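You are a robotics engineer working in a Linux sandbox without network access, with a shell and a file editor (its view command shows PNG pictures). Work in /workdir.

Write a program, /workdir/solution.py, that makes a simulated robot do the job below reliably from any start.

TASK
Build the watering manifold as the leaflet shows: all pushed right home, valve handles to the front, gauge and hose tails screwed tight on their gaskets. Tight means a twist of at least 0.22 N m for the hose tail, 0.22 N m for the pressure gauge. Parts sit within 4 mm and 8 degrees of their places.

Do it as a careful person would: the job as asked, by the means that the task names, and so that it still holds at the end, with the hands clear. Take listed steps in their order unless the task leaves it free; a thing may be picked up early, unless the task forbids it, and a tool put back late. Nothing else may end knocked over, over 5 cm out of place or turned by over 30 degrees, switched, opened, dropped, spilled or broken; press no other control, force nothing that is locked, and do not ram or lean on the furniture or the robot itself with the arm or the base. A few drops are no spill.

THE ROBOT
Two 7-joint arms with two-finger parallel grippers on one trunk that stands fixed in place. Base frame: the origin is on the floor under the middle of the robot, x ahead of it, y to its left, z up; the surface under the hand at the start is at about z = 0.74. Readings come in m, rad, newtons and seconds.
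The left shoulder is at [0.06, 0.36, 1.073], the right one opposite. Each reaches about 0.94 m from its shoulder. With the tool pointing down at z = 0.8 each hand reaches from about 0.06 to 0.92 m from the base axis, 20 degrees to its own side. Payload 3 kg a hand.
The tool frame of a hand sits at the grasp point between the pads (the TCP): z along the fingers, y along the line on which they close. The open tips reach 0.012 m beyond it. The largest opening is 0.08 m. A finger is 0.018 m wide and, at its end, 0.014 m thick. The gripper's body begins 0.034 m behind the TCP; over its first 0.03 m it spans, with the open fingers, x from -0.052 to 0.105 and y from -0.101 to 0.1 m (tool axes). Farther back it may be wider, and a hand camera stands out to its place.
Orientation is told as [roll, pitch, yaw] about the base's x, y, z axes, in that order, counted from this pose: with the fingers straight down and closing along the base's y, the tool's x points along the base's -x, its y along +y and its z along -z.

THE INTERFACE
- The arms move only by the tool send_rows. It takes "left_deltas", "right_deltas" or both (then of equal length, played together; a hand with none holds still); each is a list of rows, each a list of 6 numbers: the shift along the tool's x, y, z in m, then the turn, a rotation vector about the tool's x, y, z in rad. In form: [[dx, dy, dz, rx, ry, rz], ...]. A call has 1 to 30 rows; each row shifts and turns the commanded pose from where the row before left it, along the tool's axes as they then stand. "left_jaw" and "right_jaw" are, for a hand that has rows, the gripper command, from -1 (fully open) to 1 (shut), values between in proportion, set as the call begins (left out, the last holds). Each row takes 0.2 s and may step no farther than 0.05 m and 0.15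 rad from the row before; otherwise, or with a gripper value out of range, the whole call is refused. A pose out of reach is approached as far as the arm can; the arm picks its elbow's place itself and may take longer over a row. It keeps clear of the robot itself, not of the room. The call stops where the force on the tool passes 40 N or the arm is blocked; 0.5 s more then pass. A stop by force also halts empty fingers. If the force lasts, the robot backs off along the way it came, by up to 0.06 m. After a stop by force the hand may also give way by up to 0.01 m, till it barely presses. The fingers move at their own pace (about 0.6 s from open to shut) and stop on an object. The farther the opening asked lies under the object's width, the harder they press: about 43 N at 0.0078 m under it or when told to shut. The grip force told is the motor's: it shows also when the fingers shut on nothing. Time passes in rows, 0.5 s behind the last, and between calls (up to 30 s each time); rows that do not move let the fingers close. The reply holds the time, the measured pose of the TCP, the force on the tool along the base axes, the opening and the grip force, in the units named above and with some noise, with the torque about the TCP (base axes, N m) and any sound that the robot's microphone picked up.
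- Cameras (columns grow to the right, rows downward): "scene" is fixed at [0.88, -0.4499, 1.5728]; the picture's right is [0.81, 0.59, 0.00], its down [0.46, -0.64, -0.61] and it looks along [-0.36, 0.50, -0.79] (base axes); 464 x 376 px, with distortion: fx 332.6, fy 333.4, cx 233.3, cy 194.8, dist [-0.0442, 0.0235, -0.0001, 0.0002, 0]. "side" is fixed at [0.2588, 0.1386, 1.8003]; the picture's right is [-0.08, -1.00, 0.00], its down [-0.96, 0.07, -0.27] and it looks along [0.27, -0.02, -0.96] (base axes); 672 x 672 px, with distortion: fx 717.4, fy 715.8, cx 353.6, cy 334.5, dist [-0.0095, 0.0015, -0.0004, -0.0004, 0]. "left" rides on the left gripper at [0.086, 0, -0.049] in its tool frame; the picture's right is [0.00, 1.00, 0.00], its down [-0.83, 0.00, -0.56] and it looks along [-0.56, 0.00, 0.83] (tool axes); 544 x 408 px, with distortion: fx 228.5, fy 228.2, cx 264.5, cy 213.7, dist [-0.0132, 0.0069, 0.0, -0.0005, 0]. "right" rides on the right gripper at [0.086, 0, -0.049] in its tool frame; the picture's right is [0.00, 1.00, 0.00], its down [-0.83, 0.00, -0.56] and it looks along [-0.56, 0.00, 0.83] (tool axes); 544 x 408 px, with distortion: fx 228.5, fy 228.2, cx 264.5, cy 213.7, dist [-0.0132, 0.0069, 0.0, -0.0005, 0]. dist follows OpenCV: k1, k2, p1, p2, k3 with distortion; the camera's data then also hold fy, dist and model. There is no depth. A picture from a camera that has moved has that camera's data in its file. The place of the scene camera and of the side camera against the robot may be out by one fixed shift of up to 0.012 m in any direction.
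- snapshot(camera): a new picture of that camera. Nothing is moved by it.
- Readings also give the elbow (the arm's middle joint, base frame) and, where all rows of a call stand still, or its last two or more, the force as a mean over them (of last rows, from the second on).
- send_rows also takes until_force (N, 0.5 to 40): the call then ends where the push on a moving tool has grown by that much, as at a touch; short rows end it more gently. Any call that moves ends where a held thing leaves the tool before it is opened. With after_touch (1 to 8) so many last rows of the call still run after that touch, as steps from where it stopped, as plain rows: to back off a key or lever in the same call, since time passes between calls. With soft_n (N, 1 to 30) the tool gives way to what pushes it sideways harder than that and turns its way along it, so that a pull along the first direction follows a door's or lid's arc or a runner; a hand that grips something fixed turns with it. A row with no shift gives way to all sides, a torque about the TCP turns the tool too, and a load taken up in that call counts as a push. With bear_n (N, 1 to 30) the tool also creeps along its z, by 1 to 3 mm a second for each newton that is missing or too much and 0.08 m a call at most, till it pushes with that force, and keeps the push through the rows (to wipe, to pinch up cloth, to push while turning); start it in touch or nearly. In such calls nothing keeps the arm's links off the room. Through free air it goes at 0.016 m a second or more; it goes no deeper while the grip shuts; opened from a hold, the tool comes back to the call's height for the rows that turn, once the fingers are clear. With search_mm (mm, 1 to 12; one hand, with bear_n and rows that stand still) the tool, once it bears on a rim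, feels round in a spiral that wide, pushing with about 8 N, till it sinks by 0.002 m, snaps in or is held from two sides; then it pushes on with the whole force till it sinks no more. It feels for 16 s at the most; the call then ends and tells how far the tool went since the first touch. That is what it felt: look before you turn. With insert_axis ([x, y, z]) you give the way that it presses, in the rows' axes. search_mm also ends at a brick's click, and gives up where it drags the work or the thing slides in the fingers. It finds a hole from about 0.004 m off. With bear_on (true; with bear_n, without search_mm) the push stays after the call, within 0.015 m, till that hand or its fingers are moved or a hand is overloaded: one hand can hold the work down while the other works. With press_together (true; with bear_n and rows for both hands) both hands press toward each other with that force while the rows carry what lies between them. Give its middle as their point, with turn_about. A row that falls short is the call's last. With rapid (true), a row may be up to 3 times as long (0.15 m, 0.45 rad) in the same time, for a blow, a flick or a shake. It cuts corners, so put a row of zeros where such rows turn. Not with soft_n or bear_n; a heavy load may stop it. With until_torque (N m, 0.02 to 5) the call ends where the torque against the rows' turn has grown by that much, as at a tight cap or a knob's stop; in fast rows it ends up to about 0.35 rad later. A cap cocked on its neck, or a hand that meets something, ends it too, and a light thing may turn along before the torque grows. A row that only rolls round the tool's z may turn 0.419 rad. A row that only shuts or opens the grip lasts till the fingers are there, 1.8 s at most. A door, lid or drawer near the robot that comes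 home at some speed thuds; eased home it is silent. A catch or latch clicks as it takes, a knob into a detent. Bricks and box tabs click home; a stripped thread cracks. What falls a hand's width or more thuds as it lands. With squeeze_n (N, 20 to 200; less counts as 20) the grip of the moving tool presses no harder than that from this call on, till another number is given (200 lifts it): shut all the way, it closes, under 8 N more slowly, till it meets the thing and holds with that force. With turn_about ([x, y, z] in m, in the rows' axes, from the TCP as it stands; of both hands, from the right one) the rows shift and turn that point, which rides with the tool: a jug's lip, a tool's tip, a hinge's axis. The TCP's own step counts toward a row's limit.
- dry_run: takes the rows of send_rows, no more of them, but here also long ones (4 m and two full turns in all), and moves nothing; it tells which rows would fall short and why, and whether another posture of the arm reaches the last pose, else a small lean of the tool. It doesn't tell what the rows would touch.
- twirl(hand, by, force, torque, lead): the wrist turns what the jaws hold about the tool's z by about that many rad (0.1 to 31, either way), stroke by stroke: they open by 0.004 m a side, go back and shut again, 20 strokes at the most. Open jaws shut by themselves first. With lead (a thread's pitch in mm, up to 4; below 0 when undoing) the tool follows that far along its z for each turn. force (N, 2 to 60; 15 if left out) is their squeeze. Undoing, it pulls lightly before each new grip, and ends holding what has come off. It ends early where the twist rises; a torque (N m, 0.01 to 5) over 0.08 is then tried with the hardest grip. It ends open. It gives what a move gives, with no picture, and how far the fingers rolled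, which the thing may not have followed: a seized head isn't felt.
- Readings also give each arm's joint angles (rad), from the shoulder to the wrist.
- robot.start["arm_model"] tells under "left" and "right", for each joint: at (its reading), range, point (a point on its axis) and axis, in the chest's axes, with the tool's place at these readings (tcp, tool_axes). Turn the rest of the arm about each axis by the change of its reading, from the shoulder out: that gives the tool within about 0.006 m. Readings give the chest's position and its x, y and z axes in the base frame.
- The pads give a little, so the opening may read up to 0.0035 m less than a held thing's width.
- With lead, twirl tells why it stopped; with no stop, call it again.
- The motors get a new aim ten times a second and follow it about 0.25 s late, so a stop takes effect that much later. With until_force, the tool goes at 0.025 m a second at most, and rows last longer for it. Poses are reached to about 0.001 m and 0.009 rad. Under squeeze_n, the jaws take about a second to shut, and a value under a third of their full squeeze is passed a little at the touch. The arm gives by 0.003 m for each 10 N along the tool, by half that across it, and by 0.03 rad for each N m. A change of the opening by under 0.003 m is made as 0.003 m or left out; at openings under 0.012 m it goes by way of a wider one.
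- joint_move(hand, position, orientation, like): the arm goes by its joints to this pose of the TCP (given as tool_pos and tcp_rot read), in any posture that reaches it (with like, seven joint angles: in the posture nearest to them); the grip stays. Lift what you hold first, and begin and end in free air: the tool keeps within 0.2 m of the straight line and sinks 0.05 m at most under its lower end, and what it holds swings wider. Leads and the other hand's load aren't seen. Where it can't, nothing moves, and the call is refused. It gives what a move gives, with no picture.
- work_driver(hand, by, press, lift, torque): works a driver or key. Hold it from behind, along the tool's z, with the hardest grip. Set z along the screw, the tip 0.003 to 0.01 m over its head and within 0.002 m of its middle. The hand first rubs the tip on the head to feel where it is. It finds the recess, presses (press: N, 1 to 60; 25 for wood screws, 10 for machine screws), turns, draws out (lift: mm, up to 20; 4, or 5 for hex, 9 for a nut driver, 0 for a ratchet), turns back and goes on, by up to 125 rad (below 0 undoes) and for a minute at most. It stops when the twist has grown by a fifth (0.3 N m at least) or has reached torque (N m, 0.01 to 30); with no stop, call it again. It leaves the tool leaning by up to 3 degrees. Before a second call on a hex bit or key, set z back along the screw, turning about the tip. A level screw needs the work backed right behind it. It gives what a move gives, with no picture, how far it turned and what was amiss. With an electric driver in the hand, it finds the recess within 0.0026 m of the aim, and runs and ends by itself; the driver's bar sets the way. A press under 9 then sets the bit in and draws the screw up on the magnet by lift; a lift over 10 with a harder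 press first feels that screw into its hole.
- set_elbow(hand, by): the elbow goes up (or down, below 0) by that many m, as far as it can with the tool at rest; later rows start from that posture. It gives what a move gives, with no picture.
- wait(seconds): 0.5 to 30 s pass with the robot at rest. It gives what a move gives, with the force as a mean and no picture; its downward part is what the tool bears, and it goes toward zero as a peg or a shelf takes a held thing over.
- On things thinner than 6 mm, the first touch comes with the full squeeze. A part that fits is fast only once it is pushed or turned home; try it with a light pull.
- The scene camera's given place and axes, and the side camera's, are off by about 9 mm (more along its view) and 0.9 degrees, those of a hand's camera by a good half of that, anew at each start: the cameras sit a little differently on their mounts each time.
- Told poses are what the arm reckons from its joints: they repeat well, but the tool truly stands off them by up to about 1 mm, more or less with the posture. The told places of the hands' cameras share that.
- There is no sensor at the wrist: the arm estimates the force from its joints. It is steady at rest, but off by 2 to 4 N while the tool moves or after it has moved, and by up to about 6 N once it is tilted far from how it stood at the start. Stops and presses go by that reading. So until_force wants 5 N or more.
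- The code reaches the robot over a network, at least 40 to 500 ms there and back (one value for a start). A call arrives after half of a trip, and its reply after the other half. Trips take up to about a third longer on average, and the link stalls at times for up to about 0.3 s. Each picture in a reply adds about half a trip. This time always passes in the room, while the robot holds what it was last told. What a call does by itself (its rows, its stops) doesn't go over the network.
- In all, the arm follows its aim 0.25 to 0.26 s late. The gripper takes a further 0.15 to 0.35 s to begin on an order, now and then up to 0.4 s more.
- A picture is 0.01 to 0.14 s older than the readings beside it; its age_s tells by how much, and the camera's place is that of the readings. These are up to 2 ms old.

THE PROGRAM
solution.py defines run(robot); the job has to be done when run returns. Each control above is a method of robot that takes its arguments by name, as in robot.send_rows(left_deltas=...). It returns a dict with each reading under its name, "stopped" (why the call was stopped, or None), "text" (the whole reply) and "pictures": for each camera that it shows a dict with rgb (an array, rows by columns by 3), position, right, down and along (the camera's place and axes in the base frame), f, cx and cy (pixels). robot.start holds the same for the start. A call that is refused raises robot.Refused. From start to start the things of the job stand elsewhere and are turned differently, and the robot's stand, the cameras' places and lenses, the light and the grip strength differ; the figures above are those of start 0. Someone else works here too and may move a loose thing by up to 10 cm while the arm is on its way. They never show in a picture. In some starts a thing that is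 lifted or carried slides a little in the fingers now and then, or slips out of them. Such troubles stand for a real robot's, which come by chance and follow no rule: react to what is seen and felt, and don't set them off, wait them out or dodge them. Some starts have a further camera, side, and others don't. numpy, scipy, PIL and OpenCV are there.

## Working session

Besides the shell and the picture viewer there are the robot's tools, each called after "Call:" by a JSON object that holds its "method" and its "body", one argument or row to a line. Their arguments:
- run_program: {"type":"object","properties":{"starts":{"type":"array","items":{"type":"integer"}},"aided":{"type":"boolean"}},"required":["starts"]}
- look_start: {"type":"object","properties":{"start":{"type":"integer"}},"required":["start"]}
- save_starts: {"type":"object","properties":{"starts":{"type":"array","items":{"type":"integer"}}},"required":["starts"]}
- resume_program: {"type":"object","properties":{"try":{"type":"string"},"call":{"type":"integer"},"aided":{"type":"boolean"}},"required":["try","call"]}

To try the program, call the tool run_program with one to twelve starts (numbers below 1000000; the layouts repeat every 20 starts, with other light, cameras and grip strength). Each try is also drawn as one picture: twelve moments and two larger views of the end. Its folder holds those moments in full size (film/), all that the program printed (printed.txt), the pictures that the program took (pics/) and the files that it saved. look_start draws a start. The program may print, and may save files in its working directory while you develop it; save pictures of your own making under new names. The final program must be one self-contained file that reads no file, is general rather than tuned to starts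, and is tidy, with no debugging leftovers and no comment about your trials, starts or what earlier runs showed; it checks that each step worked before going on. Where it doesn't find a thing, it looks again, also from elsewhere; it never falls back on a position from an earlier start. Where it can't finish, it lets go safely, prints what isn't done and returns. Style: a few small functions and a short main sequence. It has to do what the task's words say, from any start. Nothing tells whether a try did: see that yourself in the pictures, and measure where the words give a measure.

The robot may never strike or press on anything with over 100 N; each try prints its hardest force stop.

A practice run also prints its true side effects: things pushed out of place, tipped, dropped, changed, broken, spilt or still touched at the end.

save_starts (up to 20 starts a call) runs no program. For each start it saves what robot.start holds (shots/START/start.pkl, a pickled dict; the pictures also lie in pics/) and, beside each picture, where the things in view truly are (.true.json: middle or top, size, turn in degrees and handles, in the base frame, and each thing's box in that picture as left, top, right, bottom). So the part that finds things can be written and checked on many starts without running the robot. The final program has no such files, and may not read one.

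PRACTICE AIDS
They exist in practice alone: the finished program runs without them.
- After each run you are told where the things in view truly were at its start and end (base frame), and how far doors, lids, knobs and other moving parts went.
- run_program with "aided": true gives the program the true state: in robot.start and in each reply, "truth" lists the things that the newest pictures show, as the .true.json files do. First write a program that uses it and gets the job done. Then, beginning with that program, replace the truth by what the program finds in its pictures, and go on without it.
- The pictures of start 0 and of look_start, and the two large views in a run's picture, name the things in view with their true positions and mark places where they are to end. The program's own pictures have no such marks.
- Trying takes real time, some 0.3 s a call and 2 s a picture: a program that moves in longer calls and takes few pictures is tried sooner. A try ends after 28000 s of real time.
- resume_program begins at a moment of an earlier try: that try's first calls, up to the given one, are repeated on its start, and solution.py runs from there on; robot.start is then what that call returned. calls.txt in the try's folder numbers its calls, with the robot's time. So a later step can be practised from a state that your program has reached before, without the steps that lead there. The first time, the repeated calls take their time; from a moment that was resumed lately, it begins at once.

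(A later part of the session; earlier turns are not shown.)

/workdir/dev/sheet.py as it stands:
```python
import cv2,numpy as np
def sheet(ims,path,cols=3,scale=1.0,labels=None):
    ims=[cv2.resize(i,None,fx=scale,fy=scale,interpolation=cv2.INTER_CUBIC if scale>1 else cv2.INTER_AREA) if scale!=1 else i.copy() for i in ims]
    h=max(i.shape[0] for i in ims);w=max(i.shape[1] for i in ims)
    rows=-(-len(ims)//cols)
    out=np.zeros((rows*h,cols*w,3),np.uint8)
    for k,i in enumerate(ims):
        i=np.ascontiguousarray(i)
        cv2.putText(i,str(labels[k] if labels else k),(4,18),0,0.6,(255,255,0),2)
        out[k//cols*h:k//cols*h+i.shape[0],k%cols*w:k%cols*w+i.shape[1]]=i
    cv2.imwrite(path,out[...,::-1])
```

```bash
cd /workdir; ls; ls src dev; cat src/a_head.py src/b_shapes.py
```

```text
dev
pics
runs
shots
solution.py
src
start0
tru.py
v
dev:
base0.py
base1.py
cal0.py
collect.py
geo.py
geo0.pkl
hand0.pkl
lib.py
meas.py
meas2.py
mount0.pkl
pics.sh
pr.sh
res3.py
ring2.py
ring3.py
ring4.py
ring5.py
ringtest.py
sheet.py
stat1.py
stat2.py
tw1.py
tw2.py

src:
a_head.py
b_shapes.py
c_view.py
"""Builds the watering manifold with two arms, guided by the two hand cameras."""
import itertools
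from dataclasses import dataclass, replace

import cv2
import numpy as np
from scipy.ndimage import distance_transform_edt, map_coordinates
from scipy.optimize import least_squares
from scipy.spatial.transform import Rotation

TABLE = 0.74
X, Y, UP = np.eye(3)
deg = np.radians


class Trouble(Exception):
    """A step did not work."""


def turn(vector):
    return Rotation.from_rotvec(vector).as_matrix()


def unit(vectors):
    return vectors / (np.linalg.norm(vectors, axis=-1, keepdims=True) + 1e-12)


def wrap(angle):
    return (angle + np.pi) % (2 * np.pi) - np.pi


@dataclass(eq=False)
class Pose:
    pos: np.ndarray
    rot: np.ndarray

    def __matmul__(self, other):
        """Chains two poses, or carries points from this frame into its parent."""
        if isinstance(other, Pose):
            return Pose(self @ other.pos, self.rot @ other.rot)
        return np.asarray(other) @ self.rot.T + self.pos

    def inverse(self):
        return Pose(-self.pos @ self.rot, self.rot.T)

    def moved(self, shift):
        return Pose(self.pos + shift, self.rot)

    @property
    def axis(self):
        return self.rot[:, 2]


def frame(x=0.0, y=0.0, z=0.0, yaw=0.0, pitch=0.0):
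    return Pose(np.array([x, y, z]), turn(UP * yaw) @ turn(Y * pitch))
# ---------------------------------------------------------------- shapes of the parts

class Turned:
    """A turned solid, given by its section: (radius, height) corners in mm, anticlockwise."""
    CELL, MARGIN, SIDES = 0.00025, 0.02, 32

    def __init__(self, colour, section, place=frame()):
        self.colour, self.place = colour, place
        self.section = np.array(section) / 1000
        self.low = self.section[:, 1].min() - self.MARGIN
        cells = (self.section - [0, self.low]) / self.CELL
        solid = np.zeros((cells.max(0) + self.MARGIN / self.CELL).astype(int)[::-1], np.uint8)
        cv2.fillPoly(solid, [np.round(cells).astype(np.int32)], 1)
        outside, inside = distance_transform_edt(1 - solid), distance_transform_edt(solid)
        self.depth = (outside - np.maximum(inside - 1, 0)) * self.CELL
        reach, top = self.section.max(0)
        self.corners = place @ list(itertools.product((-reach, reach), (-reach, reach), (self.low + self.MARGIN, top)))

    def distance(self, points):
        p = self.place.inverse() @ points
        cells = np.stack([p[..., 2] - self.low, np.hypot(p[..., 0], p[..., 1])]) / self.CELL
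        return map_coordinates(self.depth, cells, order=0, mode='nearest')

    def edges(self):
        """Rows of point, direction, the normals of the two faces that meet there, and sharpness."""
        def spun(vector, shift=0.0):
            angle = (np.arange(self.SIDES) + shift) * 2 * np.pi / self.SIDES
            return np.c_[vector[0] * np.cos(angle), vector[0] * np.sin(angle), np.full(self.SIDES, vector[1])]

        steps = np.roll(self.section, -1, 0) - self.section
        normals = unit(steps[:, ::-1] * [1, -1])
        rows = []
        for corner, step, normal, before in zip(self.section, steps, normals, np.roll(normals, 1, 0)):
            if corner[0] > 0 and before[0] * normal[1] > before[1] * normal[0]:
                rows.append((spun(corner), spun([1, 0], self.SIDES / 4), spun(before), spun(normal),
                             before @ normal < 0.6))
            count = int(abs(step[1]) / 0.003) if corner[0] > 0 else 0
            for part in (np.arange(count) + 0.5) / max(count, 1):
                rows.append((spun(corner + part * step), spun(unit(step)), spun(normal, -0.5), spun(normal, 0.5), False))
        rot = self.place.rot.T
        return np.vstack([np.c_[self.place @ p, t @ rot, a @ rot, b @ rot, np.full(self.SIDES, sharp)]
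                          for p, t, a, b, sharp in rows])


class Slab:
    """A box between two corners in mm."""

    def __init__(self, colour, low, high):
        self.colour, self.corners = colour, np.array([low, high]) / 1000

    def distance(self, points):
        beyond = np.maximum(self.corners[0] - points, points - self.corners[1])
        return np.linalg.norm(np.maximum(beyond, 0), axis=-1) + np.minimum(beyond.max(-1), 0)

    def edges(self):
        return np.zeros((0, 13))


class Shape:
    """Coloured pieces, with their edges and with sample points inside, on and around them."""

    def __init__(self, *pieces):
        self.pieces = pieces
        self.edges = np.vstack([piece.edges() for piece in pieces])
        corners = np.vstack([piece.corners for piece in pieces])
        spans = zip(corners.min(0) - 0.012, corners.max(0) + 0.012)
        grid = np.stack(np.meshgrid(*[np.arange(a, b, 0.003) for a, b in spans]), -1).reshape(-1, 3)
        each = np.array([piece.distance(grid) for piece in pieces])
        depth, mixed = each.min(0), np.random.default_rng(0).permutation(len(grid))
        inner = mixed[(depth[mixed] < -0.0005) & (depth[mixed] > -0.008)][:300]
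        self.inside, self.colours = grid[inner], np.array([HUES[pieces[k].colour] for k in each.argmin(0)[inner]])
        self.skin = grid[mixed[np.abs(depth[mixed]) < 0.0012]][:900]
        self.around = grid[mixed[(depth[mixed] > 0.006) & (depth[mixed] < 0.010)]][:200]

    def distance(self, points):
        return np.min([piece.distance(points) for piece in self.pieces], axis=0)

    def contour(self, eye):
        """Points and directions of the outline and the creases that are seen from eye."""
        sight = unit(eye - self.edges[:, :3])
        first, second = [(self.edges[:, k:k + 3] * sight).sum(1) > 0 for k in (6, 9)]
        shown = (first != second) | (first & (self.edges[:, 12] > 0))
        edges, sight = self.edges[shown], sight[shown]
        rays = edges[:, None, :3] + sight[:, None] * np.geomspace(0.0005, 0.08, 24)[:, None]
        edges = edges[self.distance(rays).min(1) > -0.0005]
        return edges[:, :3], edges[:, 3:6]


def tube(colour, radius, low, high, bore=0.0, place=frame()):
    mouth = [(bore, high), (bore, high - 2), (0, high - 2)] if bore else [(0, high)]
    return Turned(colour, [(0, low), (radius, low), (radius, high), *mouth], place)


def valve(colour):
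    body = [(0, 0), (15.5, 0), (15.5, 17), (19, 24), (20.5, 31), (20.5, 43), (19, 50), (16.5, 56), (16.5, 61),
            (13, 61), (13, 76), (9, 76), (9, 74), (0, 74)]
    return Shape(Turned('grey', body), tube(colour, 10.5, 18, 31, place=frame(z=0.0375, pitch=deg(90))),
                 tube(colour, 5.7, 12, 65, place=frame(x=0.0355)))


def gasket(place=frame()):
    angle = np.arange(8) * np.pi / 4
    return Turned('black', np.c_[15.25 + 1.75 * np.cos(angle), 1.75 * np.sin(angle)], place)


# Log colour of each paint against the table's: mean and spread of lightness, red/green and blue/green.
PAINTS = {
    'table': ((0.0, 0.0, 0.0), (0.35, 0.07, 0.06)),
    'white': ((0.1, 0.22, 0.15), (0.3, 0.09, 0.09)),
    'grey': ((-0.5, 0.17, 0.31), (0.35, 0.09, 0.1)),
    'black': ((-1.3, 0.25, 0.2), (0.45, 0.2, 0.2)),
    'wood': ((0.1, 0.48, -0.1), (0.4, 0.1, 0.12)),
    'orange': ((-0.5, 1.1, -0.6), (0.5, 0.3, 0.45)),
    'red': ((-0.7, 1.75, 0.2), (0.5, 0.45, 0.35)),
    'yellow': ((-0.3, 0.42, -1.1), (0.5, 0.14, 0.55)),
    'blue': ((-0.5, -0.3, 0.95), (0.45, 0.3, 0.25)),
}
HUES = {name: k for k, name in enumerate(PAINTS)}
SOCKETS = (0.1425, 0.0475, -0.0475, -0.1425)  # along the manifold, from the brass end
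PEGS = [frame(y=y, z=0.0207) for y in (0.0975, 0.0325, -0.0325, -0.0975)]
PIPE = frame(z=0.036, yaw=deg(90), pitch=deg(90))
SHAPES = {
    'manifold': Shape(tube('grey', 15.7, -190.5, 190.5, place=PIPE), tube('white', 13.3, -216.5, -190.5, place=PIPE),
                      tube('yellow', 18, 190.5, 210, place=PIPE), Slab('wood', (-37, -192, 0), (37, 192, 10)),
                      *[tube('grey', 15.7, 36, 82.5, 13.3, frame(y=y)) for y in SOCKETS]),
    'peg strip': Shape(Slab('wood', (-26, -124, 0), (26, 124, 8)), *[gasket(peg) for peg in PEGS],
                       *[tube('wood', 12.7, -12, 1.2, place=peg) for peg in PEGS]),
    'stop end': Shape(tube('grey', 16, 0, 27.5)),
    'riser': Shape(tube('white', 13.1, 0, 70, 10.5)),
    'red valve': valve('red'),
    'blue valve': valve('blue'),
    'yellow valve': valve('yellow'),
    'adaptor': Shape(tube('grey', 15.5, 0, 22), tube('grey', 17.3, 22, 35), tube('grey', 13, 35, 50, 9)),
    'gasket': Shape(gasket()),
    'hose tail': Shape(tube('orange', 16.8, 0, 15), tube('orange', 7.3, 15, 43, 4.5)),
    'gauge': Shape(tube('yellow', 16.8, 0, 16), tube('black', 25, 22, 43.5), tube('white', 23, 40, 44)),
}
```

```bash
cd /workdir; cat src/c_view.py; cat dev/lib.py; cat dev/collect.py
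```

```text
# ---------------------------------------------------------------- pictures

def hand_boxes(opening):
    """The hand as boxes in the tool frame, the fingers first."""
    boxes = []
    for side in (-1, 1):
        for thick, back, front in ((0.015, -0.009, 0.012), (0.026, -0.034, -0.009)):
            near, far = sorted(side * (opening / 2 + np.array([0, thick])))
            boxes.append([(-0.0095, near, back), (0.0095, far, front)])
    return np.array(boxes + [[(-0.022, -0.101, -0.1), (0.022, 0.101, -0.034)],
                             [(-0.032, -0.101, -0.15), (0.032, 0.101, -0.06)],
                             [(-0.052, -0.017, -0.08), (-0.02, 0.017, -0.044)],
                             [(0.02, -0.016, -0.1), (0.11, 0.016, -0.047)],
                             [(-0.046, -0.046, -0.26), (0.046, 0.046, -0.1)]])


def log_colour(rgb):
    r, g, b = np.moveaxis(np.log(rgb + 4), -1, 0)
    return np.stack([(r + g + b) / 3, r - g, b - g], -1)


class Camera:
    """What is learnt about a hand camera: how it sits on its mount and how it shows the table's green."""

    def __init__(self):
        self.mount, self.green = np.zeros(6), None

    def learn_green(self, views):
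        spots = np.array(list(itertools.product(np.arange(0.32, 0.75, 0.01), np.arange(-0.4, 0.5, 0.01), [TABLE])))
        seen = np.vstack([log_colour(v.sample(v.rgb, v.project(spots[v.shows(spots)]))) for v in views])
        tint = seen[:, 1] + seen[:, 2]
        self.green = np.median(seen[tint < np.percentile(tint, 85)], axis=0)


class View:
    """A picture from a hand camera."""

    def __init__(self, picture, camera, tool, opening):
        self.picture, self.camera = picture, camera
        u, _, vt = np.linalg.svd(np.stack([picture['right'], picture['down'], picture['along']], 1))
        self.told = Pose(np.array(picture['position']), u @ vt)
        self.rgb = cv2.GaussianBlur(picture['rgb'].astype(np.float32), (0, 0), 0.8)
        self.tones = self.rgb @ np.float32([[0.33, -1.2, 0.8], [0.34, 2.4, 0.0], [0.33, -1.2, -0.8]])
        self.tool, self.opening, self.cached = tool, opening, {}

    @property
    def pose(self):
        return self.told @ Pose(self.camera.mount[3:], turn(self.camera.mount[:3]))

    def project(self, points):
        p, lens = self.pose.inverse() @ points, self.picture
        x, y = [np.clip(p[..., k] / np.maximum(p[..., 2], 1e-3), -3, 3) for k in (0, 1)]
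        k1, k2, p1, p2, k3 = lens['dist']
        r = x * x + y * y
        gain = 1 + np.minimum(r, 3) * (k1 + np.minimum(r, 3) * k2)
        return np.stack([lens['f'] * (x * gain + 2 * p1 * x * y + p2 * (r + 2 * x * x)) + lens['cx'],
                         lens['fy'] * (y * gain + p1 * (r + 2 * y * y) + 2 * p2 * x * y) + lens['cy']], -1)

    @staticmethod
    def sample(image, pixels):
        if pixels.size == 0:
            return np.zeros(pixels.shape[:-1] + image.shape[2:], np.float32)
        grid = pixels.astype(np.float32).reshape(len(pixels), -1, 2)
        return cv2.remap(image, grid, None, cv2.INTER_LINEAR).reshape(pixels.shape[:-1] + image.shape[2:])

    def open_view(self):
        """1 where the hand itself is not in the way."""
        key = ('open', *self.camera.mount)
        if key not in self.cached:
            mask = np.ones(self.rgb.shape[:2], np.float32)
            for box in hand_boxes(self.opening)[:5]:
                pixels = self.project(self.tool @ list(itertools.product(*box.T)))
                cv2.fillConvexPoly(mask, cv2.convexHull(np.round(pixels).astype(np.int32)), 0)
            size = 7 if self.camera.mount.any() else 31
            self.cached[key] = cv2.erode(mask, np.ones((size, size)), borderValue=0)
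        return self.cached[key]

    def shows(self, points):
        return self.sample(self.open_view(), self.project(points)) > 0.99

    def paints(self):
        """For each pixel, how likely each paint is."""
        if 'paints' not in self.cached:
            colour = log_colour(self.rgb) - self.camera.green
            like = np.stack([np.exp(-0.5 * (((colour - mean) / spread) ** 2).sum(-1))
                             for mean, spread in PAINTS.values()], -1)
            self.cached['paints'] = (like / (like.sum(-1, keepdims=True) + 0.002)).astype(np.float32)
        return self.cached['paints']

    def edges_near(self, points, directions, reach):
        """The picture's edges within reach (pixels) of a contour: pixel, normal and strength of each."""
        pixels = self.project(points)
        along = unit(self.project(points + directions * 0.0005) - pixels)
        normals = along[:, ::-1] * [1, -1]
        offsets = np.arange(-reach - 1.5, reach + 1.6, 0.5)
        lines = pixels[:, None] + offsets[:, None] * normals[:, None]
        tones = sum(self.sample(self.tones, lines + k * along[:, None]) for k in (-1, 0, 1)) / 3
        slope = np.linalg.norm(tones[:, 4:] - tones[:, :-4], axis=-1) / (tones[..., 0].mean(1, keepdims=True) + 25)
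        left, middle, right = slope[:, :-2], slope[:, 1:-1], slope[:, 2:]
        offsets = offsets[3:-3]
        peaks = np.minimum(middle, 0.25) * ((middle >= left) & (middle > right)) * np.exp(-0.5 * (offsets / reach) ** 2)
        best = (np.arange(len(points)), peaks.argmax(1))
        fine = 0.25 * (left - right)[best] / np.minimum((left + right - 2 * middle)[best], -1e-6)
        found = pixels + (offsets[best[1]] + np.clip(fine, -0.25, 0.25))[:, None] * normals
        return found, normals, np.where(peaks[best] > 0, np.clip(middle[best] / 0.12 - 0.25, 0, 1), 0)


def fit_edges(views, shapes, place, values, spread, reaches=(4, 3, 2, 1.5)):
    """Adjusts values till the shapes, at the poses that place(values) gives, lie on the pictures' edges.

    spread tells how far off each value may be. Returns the values and the share of the contours that was met.
    """
    first = np.array(values, float)
    steps, met = np.zeros(len(first)), 0.0
    for reach in reaches:
        matches = []
        for (k, pose), view in itertools.product(enumerate(place(first + steps * spread)), views):
            points, directions = shapes[k].contour(pose.inverse() @ view.pose.pos)
            shown = view.shows(pose @ points)
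            if shown.sum() > 5:
                matches.append((view, k, points[shown],
                                *view.edges_near(pose @ points[shown], directions[shown] @ pose.rot.T, reach)))
        if not matches:
            break
        weights = np.concatenate([match[-1] for match in matches])

        def misses(steps):
            poses = place(first + steps * spread)
            return np.concatenate([((view.project(poses[k] @ points) - found) * normals).sum(1)
                                   for view, k, points, found, normals, _ in matches])

        def residuals(steps):
            miss = misses(steps) / (0.25 * reach)
            return np.r_[np.sign(miss) * np.sqrt(weights * np.log1p(miss ** 2)), steps]

        steps = least_squares(residuals, steps, max_nfev=12).x
        met = np.mean(weights * (np.abs(misses(steps)) < 1))
    place(first + steps * spread)
    return first + steps * spread, met
import glob,pickle,sys,time
sys.path.insert(0,'/workdir/dev')
from sheet import sheet
for f in sorted(glob.glob('/workdir/src/*.py')): exec(compile(open(f).read(),f,'exec'))
np.set_printoptions(precision=4,suppress=True,linewidth=220)
CAMT=Pose(np.array([0.086,0,-0.049]),np.array([[0,1,0],[-0.829,0,-0.559],[-0.559,0,0.829]]).T)
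def mkview(l,cams,opening=0.08):
    v=View(l['pic'],cams[l['cam']],None,l.get('opening',l.get('read',{}).get(l['cam']+'_width',opening))); v.tool=v.told@CAMT.inverse(); v.tag=l['tag']; v.cam=l['cam']; return v
def overlay(v,items,k=4,half=70,centre=None):
    c=v.project(items[0][1]@items[0][0].inside.mean(0)) if centre is None else centre; c=np.round(c).astype(int); hx,hy=half if isinstance(half,tuple) else (half,half)
    M=np.array([[k,0,-(c[0]-hx)*k],[0,k,-(c[1]-hy)*k]],float); im=cv2.warpAffine(v.picture['rgb'],M,(2*hx*k,2*hy*k),flags=cv2.INTER_CUBIC)
    im=np.clip(im*(130/max(np.percentile(im,80),1)),0,255).astype(np.uint8)
    for sh,pose in items:
        P,_=sh.contour(pose.inverse()@v.pose.pos); P=pose@P; P=P[v.shows(P)]
        for u in (v.project(P)-c+[hx,hy])*k: cv2.circle(im,(int(round(u[0])),int(round(u[1]))),1,(255,0,255),-1)
    return im
import numpy as np, pickle
from scipy.spatial.transform import Rotation as Rot
UP=np.array([0,0,1.]); R0=np.diag([-1.,1,-1])
def rot(yaw,pitch=0): return Rot.from_euler('xyz',[0,pitch,yaw]).as_matrix()@R0
LOG=[]; ERR=[]
class Arm:
    last=None
    def __init__(s,robot,name):
        s.r=robot; s.n=name; s.sign=1 if name=='left' else -1; Arm.last=robot.start; s.cp=s.p; s.cR=s.R; s.yaw=0; s.pitch=0
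    @property
    def p(s): return np.array(Arm.last[s.n+'_tool_pos'])
    @property
    def R(s): return Rot.from_euler('xyz',Arm.last[s.n+'_tcp_rot']).as_matrix()@R0
    def go(s,p,yaw=0,pitch=0):
        p=np.array(p,float); n=int(np.ceil(max(np.linalg.norm(p-s.cp)/0.048,np.hypot(yaw-s.yaw,pitch-s.pitch)/0.14,1))); rows=[]; p0=s.cp
        for f in np.arange(1,n+1)/n:
            q=p0+f*(p-p0); R=rot(s.yaw+f*(yaw-s.yaw),s.pitch+f*(pitch-s.pitch))
            rows.append([float(v) for v in np.r_[s.cR.T@(q-s.cp),Rot.from_matrix(s.cR.T@R).as_rotvec()]]); s.cp,s.cR=q,R
        for i in range(0,n,30): Arm.last=s.r.send_rows(**{s.n+'_deltas':rows[i:i+30]})
        s.yaw,s.pitch=yaw,pitch; e=s.p-s.cp; w=Rot.from_matrix(s.R@s.cR.T).as_rotvec()
        ERR.append((s.n,p,yaw,pitch,p-p0,e,w,Arm.last[s.n+'_joint angles']))
        if np.linalg.norm(e)>0.004 or np.linalg.norm(w)>0.04 or Arm.last['stopped']:
            print('short',s.n,p.round(2),round(yaw,2),round(pitch,2),e.round(3),w.round(2),Arm.last['stopped']); s.cp,s.cR=s.p,s.R
    def snap(s,tag):
        r=s.r.snapshot(camera=s.n); LOG.append(dict(tag=tag,cam=s.n,pic=r['pictures'][s.n],truth=r.get('truth'))); return r
def run(robot):
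    arms=[Arm(robot,'left'),Arm(robot,'right')]; T={}
    for t in robot.start['truth']: T[t['name'],tuple(t['centre'])]=t
    for a in arms: a.go([0.35,0.55*a.sign,1.1])
    for a in arms:
        for x,y,pitch in((0.40,0.42,0.35),(0.62,0.38,0.55),(0.62,0.10,0.55),(0.40,0.14,0.35)):
            a.go([x,y*a.sign,1.0],0,pitch)
            for t in a.snap('survey')['truth']: T[t['name'],tuple(t['centre'])]=t
        a.go([0.35,0.55*a.sign,1.1])
    G=np.mean([c for n,c in T if 'gasket' in n],0)
    for a in arms:
        for yaw,pitch,d in((0,0,0.21),(-1.3,0.15,0.24),(-2.6,0.3,0.25),(0,0.6,0.26),(1.1,0,0.22)):
            yaw*=a.sign; R=rot(yaw,pitch); a.go(G+[0.03,0,0]-R@(np.array([0.086,0,-0.049])+d*np.array([-0.56,0,0.83])),yaw,pitch); a.snap('cal')
        for (n,c) in sorted(T,key=lambda k:k[1][1]):
            if 'gasket' in n or 'strip' in n or 'leaf' in n or 'manif' in n or (c[1]>0.0)!=(a.sign>0) or np.hypot(c[0]-0.06,c[1]-0.36*a.sign)>0.8: continue
            a.go([c[0],c[1],0.88],np.round(np.arctan2(c[1]-0.36*a.sign,c[0]-0.06),1)); a.snap('near '+n)
        a.go(a.cp+UP*0.1,a.yaw); a.go([0.35,0.55*a.sign,1.1])
    pickle.dump(dict(log=LOG,err=ERR,truth=list(T.values())),open('log.pkl','wb'))
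```

```bash
cd /workdir; cat dev/base1.py; cat dev/tw2.py; cat dev/sheet.py; ls runs; ls runs/022_start0 runs/022_start0/pics | head -80
```

```text
import numpy as np, pickle, time
from scipy.spatial.transform import Rotation as Rot
np.set_printoptions(precision=4,suppress=True,linewidth=200)
R0=np.diag([-1.,1,-1]); UP=np.array([0,0,1.])
def rot(yaw=0,pitch=0,roll=0):
    return Rot.from_euler('xyz',[roll,pitch,yaw]).as_matrix()@R0
LOG=[]
class Arm:
    last=None
    def __init__(s,robot,name):
        s.r=robot; s.n=name; Arm.last=robot.start
    @property
    def p(s): return np.array(Arm.last[s.n+'_tool_pos'])
    @property
    def R(s): return Rot.from_euler('xyz',Arm.last[s.n+'_tcp_rot']).as_matrix()@R0
    def send(s,rows,jaw=None,**kw):
        a={s.n+'_deltas':[[float(v) for v in r] for r in rows]}
        if jaw is not None: a[s.n+'_jaw']=float(np.clip(1-jaw/0.04,-1,1))
        Arm.last=s.r.send_rows(**a,**kw); return Arm.last
    def go(s,p,R=None,jaw=None,step=0.04,fine=False,**kw):
        R=s.R if R is None else R; p=np.array(p,float)
        w=Rot.from_matrix(s.R.T@R).as_rotvec()
        n=max(1,int(np.ceil(max(np.linalg.norm(p-s.p)/step,np.linalg.norm(w)/0.14))))
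        rows=[];Rc=s.R
        for i in range(n):
            rows.append(list(Rc.T@(p-s.p)/n)+list(w/n)); Rc=Rc@Rot.from_rotvec(w/n).as_matrix()
        for i in range(0,n,30): s.send(rows[i:i+30],jaw,**kw)
        e=s.p-p
        if Arm.last['stopped'] or np.linalg.norm(e)>0.005: s.show('GO',p)
        elif fine:
            for k in range(2):
                s.go(p,R)
            pass
    def jaw(s,w,**kw):
        s.send([[0]*6],w,**kw)
    def show(s,tag,*a):
        r=Arm.last
        extra={k:v for k,v in r.items() if not k.startswith(('left_','right_','chest','text','truth','pictures','stopped','left joints','right joints')) and k!='t'}
        extra.pop('stops so far',0); print(tag,*a,'t',r['t'],'p',s.p,'rot',r[s.n+'_tcp_rot'],'F',r[s.n+'_wrist_force'],'T',r[s.n+'_torque'],'w',r[s.n+'_width'],r[s.n+'_grip_force'],(r['stopped'] or '').replace('; the commanded pose is now the measured one',' [sync]'),extra or '')
    def snap(s,tag=''):
        r=s.r.snapshot(camera=s.n); LOG.append(dict(tag=tag,cam=s.n,pic=r['pictures'][s.n],truth=r.get('truth'),read={k:v for k,v in Arm.last.items() if k not in('text','pictures','truth')})); return r
    def truth(s,name,near=None):
        T=[t for t in s.r.snapshot(camera='side')['truth'] if name in t['name']]
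        if near is not None: T=[min(T,key=lambda t:np.linalg.norm(np.array(t['centre'][:2])-near[:2]))]
        for t in T: print('   TRUTH',t['name'],t['centre'],t['yaw'],t['tilt'])
        return T
def save(): pickle.dump(LOG,open('log.pkl','wb'))
MX=0.618; SY=[0.2425,0.1475,0.0525,-0.0425]
def run(robot):
    L=Arm(robot,'left');A=Arm(robot,'right'); Arm.last=robot.wait(seconds=0.5)
    def tr(tag=''):
        T=L.snap(tag)['truth']; o=[]
        for name,z in (('tail',0.93),('yellow',0.88),('gasket',0.9),('riser',0.83)):
            t=[t for t in T if name in t['name'] and np.linalg.norm(np.array(t['centre'])-[MX,SY[2],z])<0.04]
            if t: o.append('%s %s y%d t%d'%(name,t[0]['centre'],t[0]['yaw'],t[0]['tilt']))
        print('   ',' | '.join(o))
    R=rot(0.0); c=np.array([0.392,0.045,0.756]); A.go([0.392,0.045,1.0],R,jaw=0.052); A.go(c+UP*0.05,R); A.go(c); A.jaw(0); A.show('tail')
    A.go(c+UP*0.25); e=np.array([MX,SY[2],0.917+0.016+0.004]); A.go(e+UP*0.06,R); A.go(e,R); A.go(e,R)
    H=rot(0,np.radians(-62)); h=np.array([MX-0.042,SY[2],0.872])
    L.go([0.45,0.15,0.95],H,jaw=0.035); L.go(h-0.05*H[:,2],H); L.show('pre'); L.snap('pre'); L.go(h,H,step=0.01); tr()
    A.go(e-UP*0.012,R,step=0.002,until_force=6); A.show('touch'); tr(); L.jaw(0); L.show('hold'); tr()
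    for i in range(8):
        t0=Arm.last['t']; Arm.last=robot.twirl(hand='right',by=6.3,force=20,torque=0.3,lead=1.8); A.show('twirl'); print('   L',Arm.last['left_wrist_force'],Arm.last['left_torque']); tr()
        if Arm.last['stopped']: break
    print(Arm.last['text'][-600:])
    save()
import cv2,numpy as np
def sheet(ims,path,cols=3,scale=1.0,labels=None):
    ims=[cv2.resize(i,None,fx=scale,fy=scale,interpolation=cv2.INTER_CUBIC if scale>1 else cv2.INTER_AREA) if scale!=1 else i.copy() for i in ims]
    h=max(i.shape[0] for i in ims);w=max(i.shape[1] for i in ims)
    rows=-(-len(ims)//cols)
    out=np.zeros((rows*h,cols*w,3),np.uint8)
    for k,i in enumerate(ims):
        i=np.ascontiguousarray(i)
        cv2.putText(i,str(labels[k] if labels else k),(4,18),0,0.6,(255,255,0),2)
        out[k//cols*h:k//cols*h+i.shape[0],k%cols*w:k%cols*w+i.shape[1]]=i
    cv2.imwrite(path,out[...,::-1])
002_start4
003_start0
004_start0
005_start0
006_start0
007_start0
008_start0
009_start0
010_start0
011_start0
012_start13
013_start13
014_start13
015_start0
015_start4
016_start4
017_start0
018_start0
019_start0
020_start0
021_start0
022_start0
022_start1
022_start2
022_start3
022_start4
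022_start5
022_start6
022_start7
022_start8
022_start9
runs/022_start0:
calls.txt
film
film.png
log.pkl
pics
printed.txt
solution.py

runs/022_start0/pics:
000_left.json
000_left.png
000_right.json
000_right.png
000_scene.json
000_scene.png
000_side.json
000_side.png
005_left.json
005_left.png
007_left.json
007_left.png
010_left.json
010_left.png
012_left.json
012_left.png
016_right.json
016_right.png
018_right.json
018_right.png
020_right.json
020_right.png
023_right.json
023_right.png
027_left.json
027_left.png
029_left.json
029_left.png
032_left.json
032_left.png
034_left.json
034_left.png
037_left.json
037_left.png
039_left.json
039_left.png
042_left.json
042_left.png
044_left.json
044_left.png
046_left.json
046_left.png
049_left.json
049_left.png
051_left.json
051_left.png
053_left.json
053_left.png
056_left.json
056_left.png
061_right.json
061_right.png
063_right.json
063_right.png
066_right.json
066_right.png
068_right.json
068_right.png
071_right.json
071_right.png
073_right.json
073_right.png
075_right.json
075_right.png
078_right.json
078_right.png
080_right.json
080_right.png
```

View /workdir/start0/pics/000_side.png

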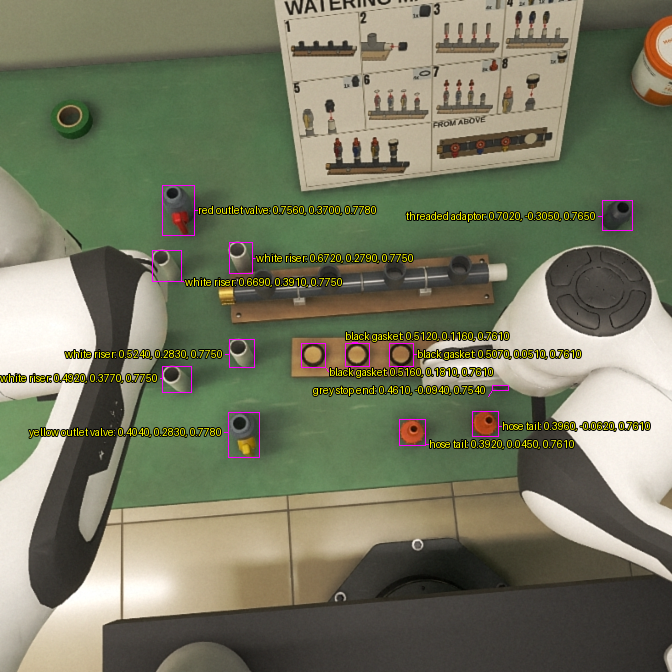

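```bash
cd /workdir; ls shots | tr '\n' ' '; python -c "
import pickle,numpy as np,pprint
s=pickle.load(open('shots/0/start.pkl','rb'))
print(s.keys())
pprint.pprint(s['arm_model'],width=200)
for k in range(20):
    s=pickle.load(open(f'shots/{k}/start.pkl','rb'))
    print(k,s['left_tool_pos'],s['right_tool_pos'],s['chest position'],s['chest axes'][0],list(s['pictures']))
"; cat runs/022_start1/printed.txt | tail -20
```

```text
0 1 10 11 12 13 14 15 16 17 18 19 2 3 4 5 6 7 8 9 dict_keys(['stopped', 'text', 't', 'left_tool_pos', 'left_tcp_rot', 'left_wrist_force', 'left_torque', 'left_width', 'left_grip_force', 'left_joint angles', 'left_elbow', 'right_tool_pos', 'right_tcp_rot', 'right_wrist_force', 'right_torque', 'right_width', 'right_grip_force', 'right_joint angles', 'right_elbow', 'chest position', 'chest axes', 'pictures', 'arm_model'])
{'left': {'at': [-0.07749, -0.30613, -0.01937, 2.3726, -0.00698, 1.0746, -0.0925],
          'axis': [[0.0, 0.0, -1.0], [-0.0773, 0.997, 0.0], [0.3004, 0.0233, -0.9535], [-0.0957, 0.9954, -0.0058], [-0.8758, -0.0814, 0.4757], [-0.0923, 0.9957, 0.0003], [-0.0005, -0.0004, 1.0]],
          'point': [[0.06, 0.36, 0.0], [0.06, 0.36, 0.0], [-0.0349, 0.3526, 0.3013], [0.0434, 0.3603, 0.3262], [0.4187, 0.3957, 0.2161], [0.4187, 0.3957, 0.2161], [0.5064, 0.4039, 0.1091]],
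          'range': [[-2.86234, 2.86234], [-1.72788, 1.72788], [-2.86234, 2.86234], [0.10472, 3.03687], [-2.86234, 2.86234], [-0.57596, 3.12414], [-3.64774, 2.07694]],
          'slides': [False, False, False, False, False, False, False],
          'tcp': [0.5064, 0.4039, 0.0091],
          'tool_axes': [[-1.0, 0.0, -0.0005], [0.0, 1.0, 0.0004], [0.0005, 0.0004, -1.0]]},
 'right': {'at': [0.63914, -0.19216, 0.10071, 2.3541, 0.02094, 0.97756, 0.72379],
           'axis': [[0.0, 0.0, 1.0], [-0.5965, 0.8026, 0.0], [-0.1533, -0.1139, 0.9816], [-0.6727, 0.7397, -0.0192], [0.6211, 0.5503, -0.558], [-0.6641, 0.7476, -0.0018], [0.0022, -0.0006, -1.0]],
           'point': [[0.06, -0.36, 0.0], [0.06, -0.36, 0.0], [0.0116, -0.396, 0.3102], [0.0713, -0.3413, 0.3259], [0.343, -0.098, 0.18], [0.343, -0.098, 0.18], [0.409, -0.0396, 0.0731]],
           'range': [[-2.86234, 2.86234], [-1.72788, 1.72788], [-2.86234, 2.86234], [0.10472, 3.03687], [-2.86234, 2.86234], [-0.57596, 3.12414], [-3.64774, 2.07694]],
           'slides': [False, False, False, False, False, False, False],
           'tcp': [0.4092, -0.0397, -0.0269],
           'tool_axes': [[-1.0, -0.0025, -0.0022], [-0.0025, 1.0, -0.0006], [0.0022, -0.0006, -1.0]]}}
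0 [0.5065, 0.404, 1.0822] [0.4092, -0.0397, 1.0459] [0.0003, 0.0, 1.0729] [1.0, 0.0, 0.0] ['scene', 'right', 'left', 'side']
1 [0.5616, 0.4006, 1.0979] [0.6166, -0.045, 1.0511] [0.0, 0.0, 1.073] [1.0, 0.0, 0.0] ['scene', 'right', 'left', 'side']
2 [0.6297, 0.215, 1.1061] [0.6171, -0.3009, 1.0441] [-0.0001, -0.0, 1.0731] [1.0, 0.0, 0.0] ['scene', 'right', 'left', 'side']
3 [0.5342, 0.3122, 1.0167] [0.5771, -0.2241, 1.0128] [0.0, -0.0002, 1.0729] [1.0, -0.0002, 0.0] ['scene', 'right', 'left', 'side']
4 [0.5434, 0.3939, 1.0978] [0.531, -0.0939, 1.0681] [-0.0001, -0.0, 1.0731] [1.0, 0.0, 0.0] ['scene', 'right', 'left', 'side']
5 [0.5051, 0.2427, 1.0624] [0.5571, -0.2884, 1.058] [-0.0, 0.0001, 1.0731] [1.0, 0.0, 0.0] ['scene', 'right', 'left', 'side']
6 [0.6094, 0.2446, 1.0635] [0.6233, -0.2023, 1.0696] [0.0001, 0.0, 1.0731] [1.0, 0.0, 0.0] ['scene', 'right', 'left', 'side']
7 [0.5049, 0.2267, 1.0551] [0.6461, -0.2344, 1.09] [0.0, 0.0, 1.073] [1.0, -0.0002, 0.0] ['scene', 'right', 'left', 'side']
8 [0.4081, 0.3475, 1.0572] [0.407, -0.0507, 1.0851] [-0.0001, 0.0, 1.073] [1.0, 0.0, 0.0] ['scene', 'right', 'left', 'side']
9 [0.5975, 0.2168, 1.0308] [0.5403, -0.1821, 1.0181] [0.0001, -0.0, 1.073] [1.0, -0.0002, 0.0] ['scene', 'right', 'left', 'side']
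10 [0.5073, 0.1815, 1.0959] [0.5774, -0.3829, 1.0983] [0.0001, 0.0, 1.0729] [1.0, -0.0002, 0.0] ['scene', 'right', 'left', 'side']
11 [0.5115, 0.4169, 1.0876] [0.4076, -0.052, 1.0638] [0.0001, 0.0001, 1.0729] [1.0, -0.0002, 0.0] ['scene', 'right', 'left', 'side']
12 [0.62, 0.2614, 1.1196] [0.5849, -0.3137, 1.1014] [0.0, 0.0, 1.0728] [1.0, -0.0002, 0.0] ['scene', 'right', 'left', 'side']
13 [0.5706, 0.1707, 1.0841] [0.5995, -0.2436, 1.0997] [-0.0, 0.0001, 1.073] [1.0, -0.0002, 0.0] ['scene', 'right', 'left', 'side']
14 [0.5363, 0.2444, 1.069] [0.5049, -0.2475, 1.0698] [-0.0, 0.0, 1.073] [1.0, -0.0002, 0.0] ['scene', 'right', 'left', 'side']
15 [0.5061, 0.2865, 1.0578] [0.5461, -0.1868, 1.1187] [-0.0001, -0.0, 1.0731] [1.0, -0.0002, 0.0] ['scene', 'right', 'left', 'side']
16 [0.4954, 0.3589, 1.0702] [0.5775, -0.1431, 1.0867] [0.0, 0.0001, 1.0727] [1.0, -0.0002, 0.0] ['scene', 'right', 'left', 'side']
17 [0.4942, 0.3748, 1.0808] [0.5096, -0.0951, 1.0903] [0.0001, -0.0, 1.0731] [1.0, -0.0002, 0.0] ['scene', 'right', 'left', 'side']
18 [0.5566, 0.2766, 1.0708] [0.5381, -0.1011, 1.087] [-0.0001, -0.0001, 1.0729] [1.0, 0.0, 0.0] ['scene', 'right', 'left', 'side']
19 [0.4527, 0.4302, 1.079] [0.6563, -0.005, 1.044] [0.0001, 0.0001, 1.073] [1.0, 0.0, 0.0] ['scene', 'right', 'left', 'side']
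short right [0.63 0.18 0.93] 0 0.6 [-0.029 -0.002 -0.004] [ 0.19 -0.15  1.84] None
Traceback (most recent call last):
  File "solution.py", line 38, in run
    yaw*=a.sign; R=rot(yaw,pitch); a.go(G+[0.03,0,0]-R@(np.array([0.086,0,-0.049])+d*np.array([-0.56,0,0.83])),yaw,pitch); a.snap('cal')
                                   ~~~~^^^^^^^^^^^^^^^^^^^^^^^^^^^^^^^^^^^^^^^^^^^^^^^^^^^^^^^^^^^^^^^^^^^^^^^^^^^^^^^^^^
  File "solution.py", line 19, in go
    for i in range(0,n,30): Arm.last=s.r.send_rows(**{s.n+'_deltas':rows[i:i+30]})
                                     ~~~~~~~~~~~~~^^^^^^^^^^^^^^^^^^^^^^^^^^^^^^^^
Refused: row 1 steps farther than a row can; nothing moved
```

```bash
cd /workdir; cat tru.py; python - <<'E'
import json,glob
for k in range(20):
    T={}
    for f in sorted(glob.glob(f'shots/{k}/pics/*.true.json')):
        d=json.load(open(f)); d=d if isinstance(d,list) else d.get('things',d)
        for t in d: T[t['name'],tuple(t['centre'])]=t
    s=[]
    for (n,c),t in sorted(T.items()):
        if 'gasket' in n or 'leaf' in n: continue
        s.append('%s(%d,%d%s)'%({'white riser':'r','hose tail':'t','threaded adaptor':'A','grey stop end':'S'}.get(n,n[:3]),c[0]*100,c[1]*100,'L' if t.get('tilt',0)>20 and 'stop' not in n else ''))
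    print(k,' '.join(s))
E
```

```text
import json,glob
def truth(s):
    seen={}
    for f in glob.glob(f'shots/{s}/pics/*.true.json'):
        for t in json.load(open(f))['things']:
            k=(t['name'],tuple(t.get('centre',t.get('top',[]))))
            seen[k]=t
    return sorted(seen.values(),key=lambda t:t['name'])
0 blu(53,43) S(46,-9) t(39,4) t(39,-6) t(52,-11) red(75,37) A(70,-30) r(49,37) r(52,28) r(66,39) r(67,27) yel(40,28)
1 blu(59,48) S(45,-9) t(46,11) t(46,4L) t(56,-12L) red(80,43) A(56,-5) r(41,27) r(53,35) r(57,43) r(75,28) yel(45,36)
2 blu(51,31) S(64,-9) t(34,-25) t(35,-8) t(42,-26L) red(63,21) A(64,-22) r(30,-17) r(31,23) r(51,15) r(65,1) yel(43,22)
3 blu(57,34) S(77,-15) t(40,-14) t(46,-1) t(57,-20) red(72,36) A(49,9) r(41,-7) r(44,33) r(51,32) r(72,18) yel(50,20)
4 blu(69,37) S(72,3) t(36,-11L) t(44,6) t(51,-7L) red(71,26) A(35,6) r(39,14) r(46,31) r(62,36) r(75,9) yel(41,23)
5 blu(51,27) S(45,-23) t(27,-6) t(29,-13) t(36,-20L) red(68,27) A(30,-33) r(33,10) r(36,17) r(63,0) r(64,15) yel(36,23)
6 blu(47,32) S(76,-20) t(37,0) t(38,-12L) t(45,-26) red(72,19) A(66,-27) r(39,19) r(46,24) r(64,25) r(70,-1) yel(56,24)
7 blu(40,34) S(69,4) t(31,-6L) t(39,-3) t(39,-15) red(69,27) A(54,-36) r(32,-28) r(39,-10) r(56,41) r(62,-5) yel(44,15)
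8 blu(57,47) S(36,-14) t(27,15) t(29,-4L) t(32,4L) red(58,39) A(42,-1) r(27,30) r(39,48) r(58,5) r(61,20) yel(38,38)
9 blu(65,26) S(75,-9) t(41,-6) t(53,-29) t(57,-15) red(76,27) A(52,-21) r(41,25) r(48,-12) r(75,6) r(80,14) yel(55,22)
10 blu(53,28) S(67,-31) t(34,-14) t(43,-24) t(46,-36) red(63,21) A(53,-32) r(31,5) r(32,-4) r(51,35) r(63,3) yel(51,20)
11 blu(50,42) S(66,-23) t(37,-5) t(42,9L) t(53,-8L) red(71,33) A(46,-19) r(45,-9) r(52,52) r(64,50) r(67,13) yel(40,28)
12 blu(70,24) S(64,-40) t(44,-13) t(44,-6) t(49,-22L) red(81,25) A(57,-24) r(41,18) r(49,7) r(74,-10) r(78,12) yel(53,21)
13 blu(57,40) S(50,-32) t(36,-8) t(37,2L) t(48,-19) red(61,32) A(75,-16) r(32,19) r(34,10) r(37,-19) r(40,33) yel(45,25)
14 blu(52,26) S(59,-25) t(35,-13) t(35,-1) t(37,-19) red(67,30) A(37,-25) r(30,-21) r(35,7) r(51,19) r(58,38) yel(45,12)
15 blu(47,39) S(64,-12) t(27,1L) t(30,-7) t(34,-15) red(67,32) A(49,-25) r(28,30) r(31,15) r(62,1) r(64,11) yel(43,31)
16 blu(60,45) S(55,-14) t(41,4) t(44,12) t(47,-15L) red(70,41) A(63,-11) r(36,2) r(41,22) r(59,39) r(70,15) yel(50,42)
17 blu(64,39) S(44,-14) t(32,-5) t(33,-14) t(35,2L) red(66,25) A(68,4) r(37,34) r(49,44) r(58,28) r(62,-4) yel(51,33)
18 blu(52,34) S(42,-27) t(32,-9) t(34,-18L) t(34,-2) red(71,29) A(62,-41) r(28,6) r(51,40) r(59,26) r(65,11) yel(36,23)
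19 blu(29,40) S(65,-4) t(28,2L) t(29,10) t(43,1) red(54,45) A(56,-6) r(27,29) r(45,56) r(57,14) r(62,28) yel(43,39)
```

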